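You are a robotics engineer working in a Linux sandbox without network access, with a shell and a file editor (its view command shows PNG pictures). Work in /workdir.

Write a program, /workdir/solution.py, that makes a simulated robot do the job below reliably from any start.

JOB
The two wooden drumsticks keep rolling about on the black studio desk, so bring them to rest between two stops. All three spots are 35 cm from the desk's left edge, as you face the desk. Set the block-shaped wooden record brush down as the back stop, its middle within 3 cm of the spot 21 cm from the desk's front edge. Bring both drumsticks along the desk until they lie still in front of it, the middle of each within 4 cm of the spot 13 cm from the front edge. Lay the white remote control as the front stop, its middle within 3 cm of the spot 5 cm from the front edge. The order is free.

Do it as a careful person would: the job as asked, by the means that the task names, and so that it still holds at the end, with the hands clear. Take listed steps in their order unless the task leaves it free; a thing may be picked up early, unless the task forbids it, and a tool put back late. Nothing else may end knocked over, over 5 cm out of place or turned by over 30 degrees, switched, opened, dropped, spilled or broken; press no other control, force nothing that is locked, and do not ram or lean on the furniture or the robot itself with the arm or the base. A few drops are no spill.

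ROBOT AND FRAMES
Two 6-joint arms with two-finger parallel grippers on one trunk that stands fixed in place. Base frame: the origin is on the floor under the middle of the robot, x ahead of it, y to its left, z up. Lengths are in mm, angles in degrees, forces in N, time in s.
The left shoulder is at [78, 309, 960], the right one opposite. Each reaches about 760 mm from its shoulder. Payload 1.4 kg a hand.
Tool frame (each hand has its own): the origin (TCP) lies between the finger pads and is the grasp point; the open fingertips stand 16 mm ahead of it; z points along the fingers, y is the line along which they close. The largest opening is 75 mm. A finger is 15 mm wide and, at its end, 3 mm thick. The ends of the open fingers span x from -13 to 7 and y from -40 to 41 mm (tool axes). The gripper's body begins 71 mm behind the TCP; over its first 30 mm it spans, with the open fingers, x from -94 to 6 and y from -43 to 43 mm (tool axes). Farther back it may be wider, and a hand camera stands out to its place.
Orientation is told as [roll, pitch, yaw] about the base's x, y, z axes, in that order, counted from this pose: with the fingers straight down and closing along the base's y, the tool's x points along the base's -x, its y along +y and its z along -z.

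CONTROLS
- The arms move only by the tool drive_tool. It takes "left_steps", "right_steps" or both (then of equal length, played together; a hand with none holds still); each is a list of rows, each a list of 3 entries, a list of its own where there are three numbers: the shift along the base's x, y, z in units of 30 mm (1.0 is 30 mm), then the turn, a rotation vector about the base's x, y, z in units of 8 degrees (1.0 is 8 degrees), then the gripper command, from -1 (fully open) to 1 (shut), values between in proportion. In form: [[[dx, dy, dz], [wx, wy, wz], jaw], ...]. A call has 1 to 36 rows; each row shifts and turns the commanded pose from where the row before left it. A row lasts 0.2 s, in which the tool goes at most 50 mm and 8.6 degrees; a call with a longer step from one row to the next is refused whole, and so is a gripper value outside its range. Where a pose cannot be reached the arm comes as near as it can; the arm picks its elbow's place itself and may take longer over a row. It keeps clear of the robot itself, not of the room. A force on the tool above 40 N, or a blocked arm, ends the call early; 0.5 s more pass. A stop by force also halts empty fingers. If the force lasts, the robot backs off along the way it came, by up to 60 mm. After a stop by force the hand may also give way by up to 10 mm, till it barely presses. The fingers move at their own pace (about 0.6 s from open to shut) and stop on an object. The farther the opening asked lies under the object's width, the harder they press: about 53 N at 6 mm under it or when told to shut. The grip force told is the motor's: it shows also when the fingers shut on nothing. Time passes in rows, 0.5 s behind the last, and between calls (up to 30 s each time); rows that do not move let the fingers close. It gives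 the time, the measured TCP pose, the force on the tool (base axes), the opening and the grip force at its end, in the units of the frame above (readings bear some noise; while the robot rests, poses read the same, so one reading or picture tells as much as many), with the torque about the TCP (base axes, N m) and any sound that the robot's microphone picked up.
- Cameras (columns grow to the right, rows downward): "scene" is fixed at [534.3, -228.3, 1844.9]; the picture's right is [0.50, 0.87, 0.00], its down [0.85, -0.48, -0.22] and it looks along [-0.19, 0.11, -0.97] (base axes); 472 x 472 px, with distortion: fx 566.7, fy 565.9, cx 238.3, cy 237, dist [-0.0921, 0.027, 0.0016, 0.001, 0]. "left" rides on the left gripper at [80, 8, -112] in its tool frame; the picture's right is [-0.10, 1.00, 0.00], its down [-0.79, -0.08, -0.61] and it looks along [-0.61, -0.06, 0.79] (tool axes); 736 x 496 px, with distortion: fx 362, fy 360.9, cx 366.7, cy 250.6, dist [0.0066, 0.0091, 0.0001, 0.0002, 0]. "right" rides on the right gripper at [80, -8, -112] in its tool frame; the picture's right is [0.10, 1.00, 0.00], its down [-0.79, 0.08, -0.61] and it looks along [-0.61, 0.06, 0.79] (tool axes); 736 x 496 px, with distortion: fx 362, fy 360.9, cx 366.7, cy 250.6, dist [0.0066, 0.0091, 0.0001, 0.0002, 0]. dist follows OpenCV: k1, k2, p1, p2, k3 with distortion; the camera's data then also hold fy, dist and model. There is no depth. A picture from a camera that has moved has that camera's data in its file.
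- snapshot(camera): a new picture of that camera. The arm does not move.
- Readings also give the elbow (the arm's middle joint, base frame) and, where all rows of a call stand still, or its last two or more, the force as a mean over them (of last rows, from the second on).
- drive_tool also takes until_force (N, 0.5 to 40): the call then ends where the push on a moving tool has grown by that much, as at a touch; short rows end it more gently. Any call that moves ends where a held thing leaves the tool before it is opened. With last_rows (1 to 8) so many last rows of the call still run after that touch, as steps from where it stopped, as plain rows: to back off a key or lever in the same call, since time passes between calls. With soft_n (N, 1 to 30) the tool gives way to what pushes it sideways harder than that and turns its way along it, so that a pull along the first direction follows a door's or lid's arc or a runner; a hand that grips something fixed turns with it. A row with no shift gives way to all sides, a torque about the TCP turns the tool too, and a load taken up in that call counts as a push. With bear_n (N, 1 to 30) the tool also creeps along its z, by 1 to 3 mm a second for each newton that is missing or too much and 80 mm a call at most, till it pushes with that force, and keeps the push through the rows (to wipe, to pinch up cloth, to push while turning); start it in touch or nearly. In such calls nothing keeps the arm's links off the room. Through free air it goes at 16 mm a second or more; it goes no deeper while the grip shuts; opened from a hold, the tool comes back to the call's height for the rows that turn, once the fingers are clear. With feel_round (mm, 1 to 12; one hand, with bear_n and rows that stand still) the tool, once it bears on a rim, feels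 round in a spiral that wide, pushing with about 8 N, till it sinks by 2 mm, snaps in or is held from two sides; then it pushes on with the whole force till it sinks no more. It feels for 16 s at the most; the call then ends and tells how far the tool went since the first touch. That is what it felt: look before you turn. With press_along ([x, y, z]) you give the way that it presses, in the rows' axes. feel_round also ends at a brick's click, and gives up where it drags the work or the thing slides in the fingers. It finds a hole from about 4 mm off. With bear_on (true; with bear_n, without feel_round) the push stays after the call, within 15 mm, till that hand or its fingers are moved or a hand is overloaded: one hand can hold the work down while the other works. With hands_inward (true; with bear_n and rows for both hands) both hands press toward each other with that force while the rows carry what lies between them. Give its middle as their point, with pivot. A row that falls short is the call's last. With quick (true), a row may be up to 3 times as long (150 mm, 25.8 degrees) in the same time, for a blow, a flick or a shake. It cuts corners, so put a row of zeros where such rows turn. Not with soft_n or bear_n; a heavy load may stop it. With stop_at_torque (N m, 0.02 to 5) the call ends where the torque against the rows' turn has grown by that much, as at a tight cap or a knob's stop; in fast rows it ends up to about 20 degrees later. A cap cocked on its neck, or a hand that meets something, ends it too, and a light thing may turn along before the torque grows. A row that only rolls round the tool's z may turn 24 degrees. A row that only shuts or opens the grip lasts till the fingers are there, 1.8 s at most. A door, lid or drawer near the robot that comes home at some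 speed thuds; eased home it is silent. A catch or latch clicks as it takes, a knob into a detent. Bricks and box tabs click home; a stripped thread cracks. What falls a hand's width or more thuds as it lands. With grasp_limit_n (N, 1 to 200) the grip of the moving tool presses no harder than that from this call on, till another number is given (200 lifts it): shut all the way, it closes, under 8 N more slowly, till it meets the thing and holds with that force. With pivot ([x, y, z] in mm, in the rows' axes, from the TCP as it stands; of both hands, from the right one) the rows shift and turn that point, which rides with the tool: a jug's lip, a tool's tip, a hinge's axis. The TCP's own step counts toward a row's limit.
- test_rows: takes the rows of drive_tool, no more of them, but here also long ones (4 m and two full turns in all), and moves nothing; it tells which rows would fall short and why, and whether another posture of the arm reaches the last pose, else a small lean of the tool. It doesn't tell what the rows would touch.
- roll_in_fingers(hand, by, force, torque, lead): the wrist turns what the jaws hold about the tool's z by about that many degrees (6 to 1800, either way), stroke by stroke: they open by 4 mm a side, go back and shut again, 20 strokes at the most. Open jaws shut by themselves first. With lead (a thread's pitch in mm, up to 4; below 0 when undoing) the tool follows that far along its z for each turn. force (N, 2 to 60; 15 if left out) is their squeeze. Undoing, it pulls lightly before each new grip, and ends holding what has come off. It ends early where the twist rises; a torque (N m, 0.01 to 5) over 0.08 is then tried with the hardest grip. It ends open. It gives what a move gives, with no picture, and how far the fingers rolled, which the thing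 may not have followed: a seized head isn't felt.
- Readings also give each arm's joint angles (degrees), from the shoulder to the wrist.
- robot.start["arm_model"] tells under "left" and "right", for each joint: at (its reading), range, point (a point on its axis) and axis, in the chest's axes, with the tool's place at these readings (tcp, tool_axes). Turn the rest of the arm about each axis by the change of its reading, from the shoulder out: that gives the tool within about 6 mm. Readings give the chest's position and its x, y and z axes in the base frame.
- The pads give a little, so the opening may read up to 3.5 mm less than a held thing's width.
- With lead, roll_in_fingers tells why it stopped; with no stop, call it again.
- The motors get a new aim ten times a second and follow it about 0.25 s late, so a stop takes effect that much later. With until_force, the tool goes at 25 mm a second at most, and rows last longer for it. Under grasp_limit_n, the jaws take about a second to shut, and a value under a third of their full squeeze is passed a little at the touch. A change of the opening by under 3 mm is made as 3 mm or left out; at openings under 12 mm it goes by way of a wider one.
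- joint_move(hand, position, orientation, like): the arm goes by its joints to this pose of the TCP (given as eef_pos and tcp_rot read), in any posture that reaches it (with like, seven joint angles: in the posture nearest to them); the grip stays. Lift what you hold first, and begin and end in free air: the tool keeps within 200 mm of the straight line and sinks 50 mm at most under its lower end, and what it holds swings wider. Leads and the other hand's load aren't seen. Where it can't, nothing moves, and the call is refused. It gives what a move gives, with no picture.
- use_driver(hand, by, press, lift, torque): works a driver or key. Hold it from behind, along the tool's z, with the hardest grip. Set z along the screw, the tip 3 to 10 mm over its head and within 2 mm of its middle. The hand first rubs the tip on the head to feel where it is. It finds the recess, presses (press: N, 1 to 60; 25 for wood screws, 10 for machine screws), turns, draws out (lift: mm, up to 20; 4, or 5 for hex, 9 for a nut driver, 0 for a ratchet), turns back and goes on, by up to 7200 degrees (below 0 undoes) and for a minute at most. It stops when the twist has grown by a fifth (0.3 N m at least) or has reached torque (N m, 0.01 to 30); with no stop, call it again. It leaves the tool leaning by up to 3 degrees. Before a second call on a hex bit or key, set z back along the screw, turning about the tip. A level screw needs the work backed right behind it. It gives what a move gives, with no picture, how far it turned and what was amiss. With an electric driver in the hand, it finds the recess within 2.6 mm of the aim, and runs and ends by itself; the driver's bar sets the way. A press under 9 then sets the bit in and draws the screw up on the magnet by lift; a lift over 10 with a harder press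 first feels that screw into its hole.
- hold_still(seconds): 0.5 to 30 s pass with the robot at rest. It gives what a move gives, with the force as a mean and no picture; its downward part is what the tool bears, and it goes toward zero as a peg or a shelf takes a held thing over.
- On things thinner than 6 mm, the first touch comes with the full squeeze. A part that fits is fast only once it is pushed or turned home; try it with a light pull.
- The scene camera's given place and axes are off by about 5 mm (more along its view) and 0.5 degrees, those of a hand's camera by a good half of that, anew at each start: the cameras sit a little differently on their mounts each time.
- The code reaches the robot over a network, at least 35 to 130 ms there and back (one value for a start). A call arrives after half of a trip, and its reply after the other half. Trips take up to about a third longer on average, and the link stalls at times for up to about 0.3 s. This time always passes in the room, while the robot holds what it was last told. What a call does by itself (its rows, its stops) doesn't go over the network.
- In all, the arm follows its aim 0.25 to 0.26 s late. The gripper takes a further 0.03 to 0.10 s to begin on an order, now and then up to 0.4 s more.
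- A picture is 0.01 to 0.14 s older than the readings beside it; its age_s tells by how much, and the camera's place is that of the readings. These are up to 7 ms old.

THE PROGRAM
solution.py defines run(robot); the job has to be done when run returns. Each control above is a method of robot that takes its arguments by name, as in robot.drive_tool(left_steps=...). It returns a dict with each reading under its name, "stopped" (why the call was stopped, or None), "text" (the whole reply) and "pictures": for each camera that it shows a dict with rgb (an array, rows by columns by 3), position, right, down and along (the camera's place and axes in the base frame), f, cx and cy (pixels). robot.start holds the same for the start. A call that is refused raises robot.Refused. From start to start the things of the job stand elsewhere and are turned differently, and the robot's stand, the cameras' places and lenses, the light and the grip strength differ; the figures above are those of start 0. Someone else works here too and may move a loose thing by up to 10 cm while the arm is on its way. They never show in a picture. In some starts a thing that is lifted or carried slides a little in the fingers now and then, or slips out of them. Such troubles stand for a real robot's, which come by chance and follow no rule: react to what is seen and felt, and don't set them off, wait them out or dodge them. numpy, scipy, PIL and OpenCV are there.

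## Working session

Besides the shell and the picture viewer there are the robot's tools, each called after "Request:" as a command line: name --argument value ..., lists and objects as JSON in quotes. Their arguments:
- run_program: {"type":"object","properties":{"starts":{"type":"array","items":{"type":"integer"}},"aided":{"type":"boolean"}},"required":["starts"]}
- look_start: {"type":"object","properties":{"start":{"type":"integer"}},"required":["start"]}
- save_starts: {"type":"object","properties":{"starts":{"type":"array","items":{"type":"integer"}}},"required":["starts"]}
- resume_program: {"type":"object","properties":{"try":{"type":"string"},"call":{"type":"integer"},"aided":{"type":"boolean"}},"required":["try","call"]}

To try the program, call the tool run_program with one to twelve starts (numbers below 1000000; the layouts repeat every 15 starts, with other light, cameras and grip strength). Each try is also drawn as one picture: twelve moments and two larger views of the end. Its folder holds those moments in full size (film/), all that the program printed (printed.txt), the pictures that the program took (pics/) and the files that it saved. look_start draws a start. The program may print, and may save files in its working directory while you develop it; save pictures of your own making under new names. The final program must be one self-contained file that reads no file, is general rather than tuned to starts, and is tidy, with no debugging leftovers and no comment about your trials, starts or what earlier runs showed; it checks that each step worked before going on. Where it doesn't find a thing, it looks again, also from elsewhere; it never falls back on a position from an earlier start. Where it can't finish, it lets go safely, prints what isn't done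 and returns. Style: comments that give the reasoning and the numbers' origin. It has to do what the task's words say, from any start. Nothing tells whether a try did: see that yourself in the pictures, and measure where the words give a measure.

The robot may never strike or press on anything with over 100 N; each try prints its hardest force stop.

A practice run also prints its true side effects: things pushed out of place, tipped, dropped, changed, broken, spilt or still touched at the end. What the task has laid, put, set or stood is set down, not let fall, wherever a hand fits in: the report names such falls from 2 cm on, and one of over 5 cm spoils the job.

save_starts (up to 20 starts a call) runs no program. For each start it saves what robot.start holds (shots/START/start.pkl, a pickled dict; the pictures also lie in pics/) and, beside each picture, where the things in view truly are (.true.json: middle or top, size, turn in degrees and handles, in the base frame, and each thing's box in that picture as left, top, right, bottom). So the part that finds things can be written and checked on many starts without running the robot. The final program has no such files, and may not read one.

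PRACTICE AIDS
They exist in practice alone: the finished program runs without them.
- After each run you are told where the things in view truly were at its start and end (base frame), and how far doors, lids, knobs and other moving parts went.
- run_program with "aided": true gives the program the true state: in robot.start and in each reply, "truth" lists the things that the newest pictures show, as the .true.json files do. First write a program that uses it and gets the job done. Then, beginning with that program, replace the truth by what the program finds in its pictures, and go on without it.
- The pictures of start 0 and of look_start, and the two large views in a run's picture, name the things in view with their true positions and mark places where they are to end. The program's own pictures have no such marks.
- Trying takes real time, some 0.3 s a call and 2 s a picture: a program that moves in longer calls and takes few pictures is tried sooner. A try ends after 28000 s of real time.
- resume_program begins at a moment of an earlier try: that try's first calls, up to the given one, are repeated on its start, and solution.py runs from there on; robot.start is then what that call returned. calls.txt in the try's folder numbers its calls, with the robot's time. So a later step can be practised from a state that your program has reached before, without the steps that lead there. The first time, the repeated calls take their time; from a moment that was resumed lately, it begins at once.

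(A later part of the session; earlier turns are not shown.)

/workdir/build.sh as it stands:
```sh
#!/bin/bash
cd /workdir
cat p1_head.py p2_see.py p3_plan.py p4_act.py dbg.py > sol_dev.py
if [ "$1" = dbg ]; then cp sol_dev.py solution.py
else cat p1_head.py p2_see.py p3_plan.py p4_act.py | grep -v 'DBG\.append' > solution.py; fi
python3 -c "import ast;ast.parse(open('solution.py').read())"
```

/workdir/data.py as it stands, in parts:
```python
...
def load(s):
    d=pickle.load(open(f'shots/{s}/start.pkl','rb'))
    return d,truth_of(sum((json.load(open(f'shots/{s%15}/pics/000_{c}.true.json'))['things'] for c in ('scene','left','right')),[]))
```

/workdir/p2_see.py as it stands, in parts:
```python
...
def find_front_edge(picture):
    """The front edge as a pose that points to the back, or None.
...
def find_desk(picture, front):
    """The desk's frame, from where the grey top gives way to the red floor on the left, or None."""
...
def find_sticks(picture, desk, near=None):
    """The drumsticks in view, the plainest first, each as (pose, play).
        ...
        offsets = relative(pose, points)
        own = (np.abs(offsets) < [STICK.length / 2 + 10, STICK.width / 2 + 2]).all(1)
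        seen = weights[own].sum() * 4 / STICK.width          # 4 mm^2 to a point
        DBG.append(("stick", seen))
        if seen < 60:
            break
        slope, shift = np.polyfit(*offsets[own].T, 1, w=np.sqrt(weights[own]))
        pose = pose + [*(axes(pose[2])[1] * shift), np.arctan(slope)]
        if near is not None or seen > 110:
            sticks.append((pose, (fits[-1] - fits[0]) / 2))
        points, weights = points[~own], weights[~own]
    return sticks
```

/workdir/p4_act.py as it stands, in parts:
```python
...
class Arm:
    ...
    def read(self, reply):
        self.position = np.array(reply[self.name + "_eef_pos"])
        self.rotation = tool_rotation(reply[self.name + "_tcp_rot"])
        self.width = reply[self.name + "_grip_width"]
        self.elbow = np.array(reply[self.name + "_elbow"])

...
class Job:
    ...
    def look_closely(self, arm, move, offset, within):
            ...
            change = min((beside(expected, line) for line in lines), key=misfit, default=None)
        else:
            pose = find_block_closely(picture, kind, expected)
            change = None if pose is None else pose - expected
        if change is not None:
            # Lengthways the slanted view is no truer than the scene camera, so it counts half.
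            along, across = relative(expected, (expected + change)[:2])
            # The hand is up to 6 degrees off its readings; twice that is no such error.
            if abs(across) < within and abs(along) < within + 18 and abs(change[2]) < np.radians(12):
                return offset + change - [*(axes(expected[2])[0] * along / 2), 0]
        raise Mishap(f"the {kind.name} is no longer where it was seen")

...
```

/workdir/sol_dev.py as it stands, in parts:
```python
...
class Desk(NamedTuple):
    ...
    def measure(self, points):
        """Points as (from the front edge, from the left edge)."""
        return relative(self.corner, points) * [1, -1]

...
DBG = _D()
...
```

```bash
cd /workdir && cat dbg.py t_scene.py; ls runs; ls
```

```text
# ---- development logging (not part of the final program)
import pickle, time, traceback
_LOG = open("log.txt", "w") if __name__ != "sol_dev" else None
_DATA = []
class _D(list):
    def append(self, x):
        if _LOG: _w("    .", x[0], round(float(x[1]), 2))
        else: list.append(self, x)
DBG = _D()
np.set_printoptions(precision=1, suppress=True, linewidth=220)
def _w(*a): print(*a, file=_LOG, flush=True)
def _p(p):
    return None if p is None else f"({p[0]:.1f},{p[1]:.1f},{np.degrees(p[2]):.1f})"
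_last = [""]
def _tr(r):
    t = r.get("truth")
    if not isinstance(t, list): return ""
    s = " ".join(f"{x['name'][:4]}{[round(v) for v in x['centre']]}{x['yaw'] % 180:.0f}" + (f"/t{x['tilt']}" if x.get("tilt") else "")
                 for x in t if x["name"] in ("drumstick", "velvet brush", "remote control"))
    return s
class _R:
    def __init__(s, r): s.r = r; s.start = r.start; s.Refused = r.Refused; s.n = 0; s.pics = 0
    def __getattr__(s, k):
        def f(**a):
            s.n += 1
            r = getattr(s.r, k)(**a)
            if k == "snapshot":
                s.pics += 1
                _w(f"  #{s.n} snap{s.pics}", a["camera"], _tr(r))
            if r.get("stopped"): _w("  STOP", r["text"][:600])
            s.last = r
            return r
        return f
def _wrap(owner, name, show):
    f = getattr(owner, name) if isinstance(owner, type) else owner[name]
    def g(*a, **k):
        try:
            r = f(*a, **k)
        except Mishap as e:
            _w("  MISHAP in", name, e); raise
        show(r, *a, **k)
        return r
    if isinstance(owner, type): setattr(owner, name, g)
    else: owner[name] = g
_run = run
def run(robot):
    G = globals(); R = _R(robot)
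    _wrap(Arm, "drive", lambda r, s, *a, **k: _w(f"  #{R.n} t{R.last['t']:.0f}", s.name[0], s.position, "lag", s.position - s.aim[0],
          np.degrees((s.rotation * s.aim[1].inv()).as_rotvec()), "w", s.width, "F", np.round(R.last[s.name + "_force"]).astype(int)))
    _wrap(Arm, "touch_down", lambda r, s, e: _w("  touch", round(r, 1)))
    _wrap(Arm, "picture", lambda r, s: _DATA.append(("hand", R.n, r)))
    _wrap(Job, "scene", lambda r, s: _DATA.append(("scene", R.n, r)))
    _wrap(Job, "survey", lambda r, s: _w("SURVEY", _p(s.desk.corner) if s.desk else None, *[t.kind.name[:4] + _p(t.pose) for t in r]))
    _wrap(Job, "look_closely", lambda r, s, arm, m, o, w: _w("  CLOSE", _p(r)))
    _wrap(Job, "watch", lambda r, s, m, e: _w("  WATCH", _p(e), "->", _p(r)))
    _wrap(G, "choose_move", lambda r, *a: _w("MOVE", r and (r[0].thing.kind.name, np.array(r[0].grasp), [_p(p) for p in r[0].way], r[0].over, r[1] and r[1].name)))
    for n in ("find_block", "find_block_closely", "find_sticks"):
        _wrap(G, n, lambda r, p, *a, n=n: _DATA.append((n, R.n, a, r)))
    t0 = time.time()
    try:
        _run(R)
    except Exception:
        traceback.print_exc(); _w(traceback.format_exc())
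    _w("END calls", R.n, "pics", R.pics, "real", round(time.time() - t0))
    pickle.dump([tuple(tuple(x) if hasattr(x, "_fields") else [tuple(y) if hasattr(y, "_fields") else y for y in x] if isinstance(x, tuple) else x for x in d) for d in _DATA], open("data.pkl", "wb"))
import sys,time; from data import *; import sol_dev as S
np.set_printoptions(precision=1,suppress=True,linewidth=200)
rows=[]
def err(p,t): return np.array([p[0]-t[0],p[1]-t[1],np.degrees(S.half_turn(p[2]-np.radians(t[2])))])
t0=time.time()
for s in range(int(sys.argv[1]),int(sys.argv[2])):
    d,T=load(s); p=d['pictures']['scene']; S.DBG.clear()
    f=S.find_front_edge(p); desk=S.find_desk(p,f) if f is not None else None
    if desk is None: print(s,'no desk',f); continue
    b=S.find_block(p,S.BRUSH,desk); r=S.find_block(p,S.REMOTE,desk); st=S.find_sticks(p,desk)
    # errors in the desk's frame, against the nominal corner
    def dm(q): m=desk.measure(q[:2]); return np.array([351+m[0],296+T['dy']-m[1],q[2]-desk.corner[2]])
    eb=err(dm(b),T['brush']) if b is not None else np.full(3,np.nan); er=err(dm(r),T['remote']) if r is not None else np.full(3,np.nan)
    es=[min((err(dm(q),t) for q,_ in st),key=lambda e:abs(e[0])+abs(e[2]),default=np.full(3,np.nan)) for t in T['sticks']]
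    row=np.r_[eb,er,es[0],es[1]]; rows.append(row)
    if not (np.abs(row)<np.tile([5,8,2.5],4)).all() or len(st)!=2: print(s,row,len(st),[round(x[1]) for x in st],[round(float(v),2) for _,v in S.DBG])
R=np.array(rows); print('med',np.nanmedian(R,0)); print('mad',1.48*np.nanmedian(np.abs(R-np.nanmedian(R,0)),0)); print((time.time()-t0)/len(R))
002_start7
003_start0
007_start15
008_start101
009_start101
009_start105
009_start112
009_start115
build.sh
data.py
dbg.py
exp2.py
exp_close.py
kin.py
m.png
m_left.png
m_ortho.png
m_right.png
m_scene.png
mont.py
p1_head.py
p2_see.py
p3_plan.py
p4_act.py
pics
runs
shots
sol_dev.py
solution.py
start0
summ.py
t2.py
t3.py
t4.py
t_close.py
t_plan.py
t_scene.py
vh.py
vis.py
```

```bash
cd /workdir && ./build.sh dbg && cat data.py && cat > t5.py <<'E'
import sys; from data import *; import sol_dev as S
from multiprocessing import Pool
def f(s):
    d,T=load(s); p=d['pictures']['scene']; S.DBG.clear()
    fr=S.find_front_edge(p); desk=S.find_desk(p,fr); S.DBG.clear()
    st=S.find_sticks(p,desk)
    return s,[round(float(v)) for _,v in S.DBG],[(np.round(desk.measure(q[:2])).tolist(),round(np.degrees(q[2])),round(pl)) for q,pl in st]
if __name__=='__main__':
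    with Pool(4) as P:
        for r in P.map(f,range(75)):
            if len(r[2])!=2 or (len(r[1])>2 and r[1][2]>60) or min(r[1][:2])<280: print(r)
E
nproc; time python3 t5.py
```

```text
import pickle, json, numpy as np
def truth_of(things):
    T={'sticks':[]}
    for t in things:
        n=t['name']
        if n=='drumstick':
            p=np.array([*t['centre'][:2],t['yaw']%180])
            if not any(np.allclose(p,q) for q in T['sticks']): T['sticks'].append(p)
        elif n=='velvet brush': T['brush']=np.array([*t['centre'][:2],t['yaw']%180])
        elif n=='remote control': T['remote']=np.array([*t['centre'][:2],(t['yaw']+90)%180])
        elif n=='studio desk': T['dy']=t['top'][1]+520
    T['sticks'].sort(key=lambda p:-p[0])
    return T
def load(s):
    d=pickle.load(open(f'shots/{s}/start.pkl','rb'))
    return d,truth_of(sum((json.load(open(f'shots/{s%15}/pics/000_{c}.true.json'))['things'] for c in ('scene','left','right')),[]))
2multiprocessing.pool.RemoteTraceback: 
"""
Traceback (most recent call last):
  File "/workdir/t5.py", line 6, in f
    st=S.find_sticks(p,desk)
  File "/workdir/sol_dev.py", line 328, in find_sticks
    bright[desk.measure(view.points)[..., 0] < -4] = 0
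           ^^^^^^^^^^^^
AttributeError: 'NoneType' object has no attribute 'measure'
"""

The above exception was the direct cause of the following exception:

Traceback (most recent call last):
  File "/workdir/t5.py", line 10, in <module>
    for r in P.map(f,range(75)):
             ~~~~~^^^^^^^^^^^^^
AttributeError: 'NoneType' object has no attribute 'measure'

real	0m59.482s
user	1m42.990s
sys	0m9.673s
```

```bash
cd /workdir && sed -i 's/    st=S.find_sticks(p,desk)/    if desk is None: return s,[0,0],"nodesk"\n    st=S.find_sticks(p,desk)/; s/Pool(4)/Pool(2)/' t5.py && time python3 t5.py
```

```text
(0, [419, 287, 80, 50], [([75.0, 583.0], 89, 2), ([30.0, 583.0], 89, 2)])
(3, [362, 308, 89, 58], [([69.0, 575.0], 89, 4), ([30.0, 592.0], 90, 4)])
(6, [428, 400, 63, 26], [([85.0, 518.0], 82, 4), ([29.0, 587.0], -90, 2)])
(8, [367, 232, 61, 37], [([75.0, 607.0], -90, 28), ([30.0, 642.0], -90, 64)])
(9, [370, 250, 83, 0], [([84.0, 551.0], -85, 22), ([30.0, 499.0], 90, 94)])
(10, [433, 407, 93, 52], [([75.0, 582.0], -90, 3), ([28.0, 575.0], 85, 3)])
(11, [435, 387, 61, 43], [([12.0, 534.0], -87, 4), ([75.0, 586.0], -90, 2)])
(12, [414, 244, 67, 52], [([92.0, 555.0], 83, 2), ([30.0, 582.0], 90, 2)])
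(16, [281, 235, 65, 27], [([75.0, 647.0], -90, 62), ([40.0, 541.0], -89, 4)])
(17, [388, 334, 69, 28], [([108.0, 533.0], -86, 4), ([30.0, 587.0], 90, 4)])
(18, [352, 225, 65, 50], [([69.0, 570.0], 88, 4), ([30.0, 586.0], -90, 4)])
(21, [407, 322, 74, 45], [([30.0, 589.0], -90, 3), ([86.0, 521.0], 82, 6)])
(24, [314, 239, 68, 50], [([86.0, 570.0], -86, 4), ([30.0, 653.0], -90, 64)])
(26, [387, 314, 76, 39], [([75.0, 579.0], -90, 2), ([12.0, 526.0], -87, 2)])
(27, [345, 240, 52], [([91.0, 563.0], 82, 4), ([29.0, 607.0], 90, 16)])
(28, [247, 230, 11], [([85.0, 550.0], -82, 4), ([31.0, 587.0], -90, 4)])
(29, [341, 280, 61, 43], [([76.0, 588.0], 90, 3), ([30.0, 553.0], 89, 3)])
(30, [334, 229, 8], [([75.0, 589.0], -89, 4), ([29.0, 588.0], -90, 3)])
(32, [226, 203, 70, 54], [([105.0, 492.0], -86, 40), ([30.0, 493.0], -90, 94)])
(33, [477, 403, 115], [([69.0, 580.0], 88, 4), ([30.0, 595.0], 90, 4), ([287.0, 651.0], 82, 2)])
(35, [356, 233, 61, 28], [([75.0, 612.0], 90, 30), ([30.0, 644.0], -90, 64)])
(36, [261, 179, 52], [([87.0, 518.0], 82, 3), ([31.0, 587.0], -90, 2)])
(37, [376, 202, 61, 18], [([111.0, 569.0], 88, 2), ([27.0, 537.0], -88, 2)])
(41, [226, 224, 53], [([75.0, 648.0], 90, 66), ([12.0, 529.0], -87, 2)])
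(48, [318, 297, 83, 44], [([69.0, 573.0], 88, 2), ([31.0, 589.0], -90, 2)])
(50, [332, 225, 61, 29], [([74.0, 587.0], 89, 37), ([29.0, 617.0], 90, 67)])
(56, [255, 194, 64, 39], [([75.0, 642.0], 90, 62), ([12.0, 529.0], -87, 2)])
(57, [409, 422, 72, 62, 16], [([30.0, 579.0], -90, 2), ([91.0, 555.0], 83, 2)])
(58, [0, 0], 'nodesk')
(59, [418, 409, 68, 53], [([74.0, 586.0], -90, 2), ([29.0, 552.0], 89, 4)])
(60, [306, 213, 62, 39], [([76.0, 590.0], -90, 4), ([31.0, 590.0], -90, 4)])
(61, [443, 312, 64, 42], [([74.0, 585.0], 90, 2), ([38.0, 544.0], -89, 2)])
(62, [405, 286, 71, 62, 25], [([109.0, 540.0], -87, 5), ([31.0, 595.0], 90, 4)])
(65, [268, 229, 63, 24], [([76.0, 646.0], -90, 51), ([30.0, 659.0], -90, 64)])
(68, [427, 395, 67, 31], [([75.0, 584.0], -90, 2), ([30.0, 590.0], 90, 6)])
(71, [354, 204, 56], [([76.0, 612.0], 89, 30), ([12.0, 531.0], -88, 3)])
(72, [402, 415, 86, 55], [([30.0, 584.0], -90, 4), ([92.0, 558.0], 83, 2)])
(74, [415, 302, 102, 49], [([76.0, 584.0], -90, 4), ([30.0, 550.0], 89, 4)])
real	0m55.303s
user	1m35.851s
sys	0m7.720s
```

```bash
cd /workdir && python3 - <<'E'
import re
s=open('p2_see.py').read()
s=s.replace("if near is not None or seen > 110:","if near is not None or seen > 150:      # a row of keys comes to 100 mm")
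open('p2_see.py','w').write(s)
s=open('p4_act.py').read()
s=s.replace("abs(along) < within + 18 and","abs(along) < 35 and")
open('p4_act.py','w').write(s)
E
./build.sh dbg
```

```text
(no output)
```

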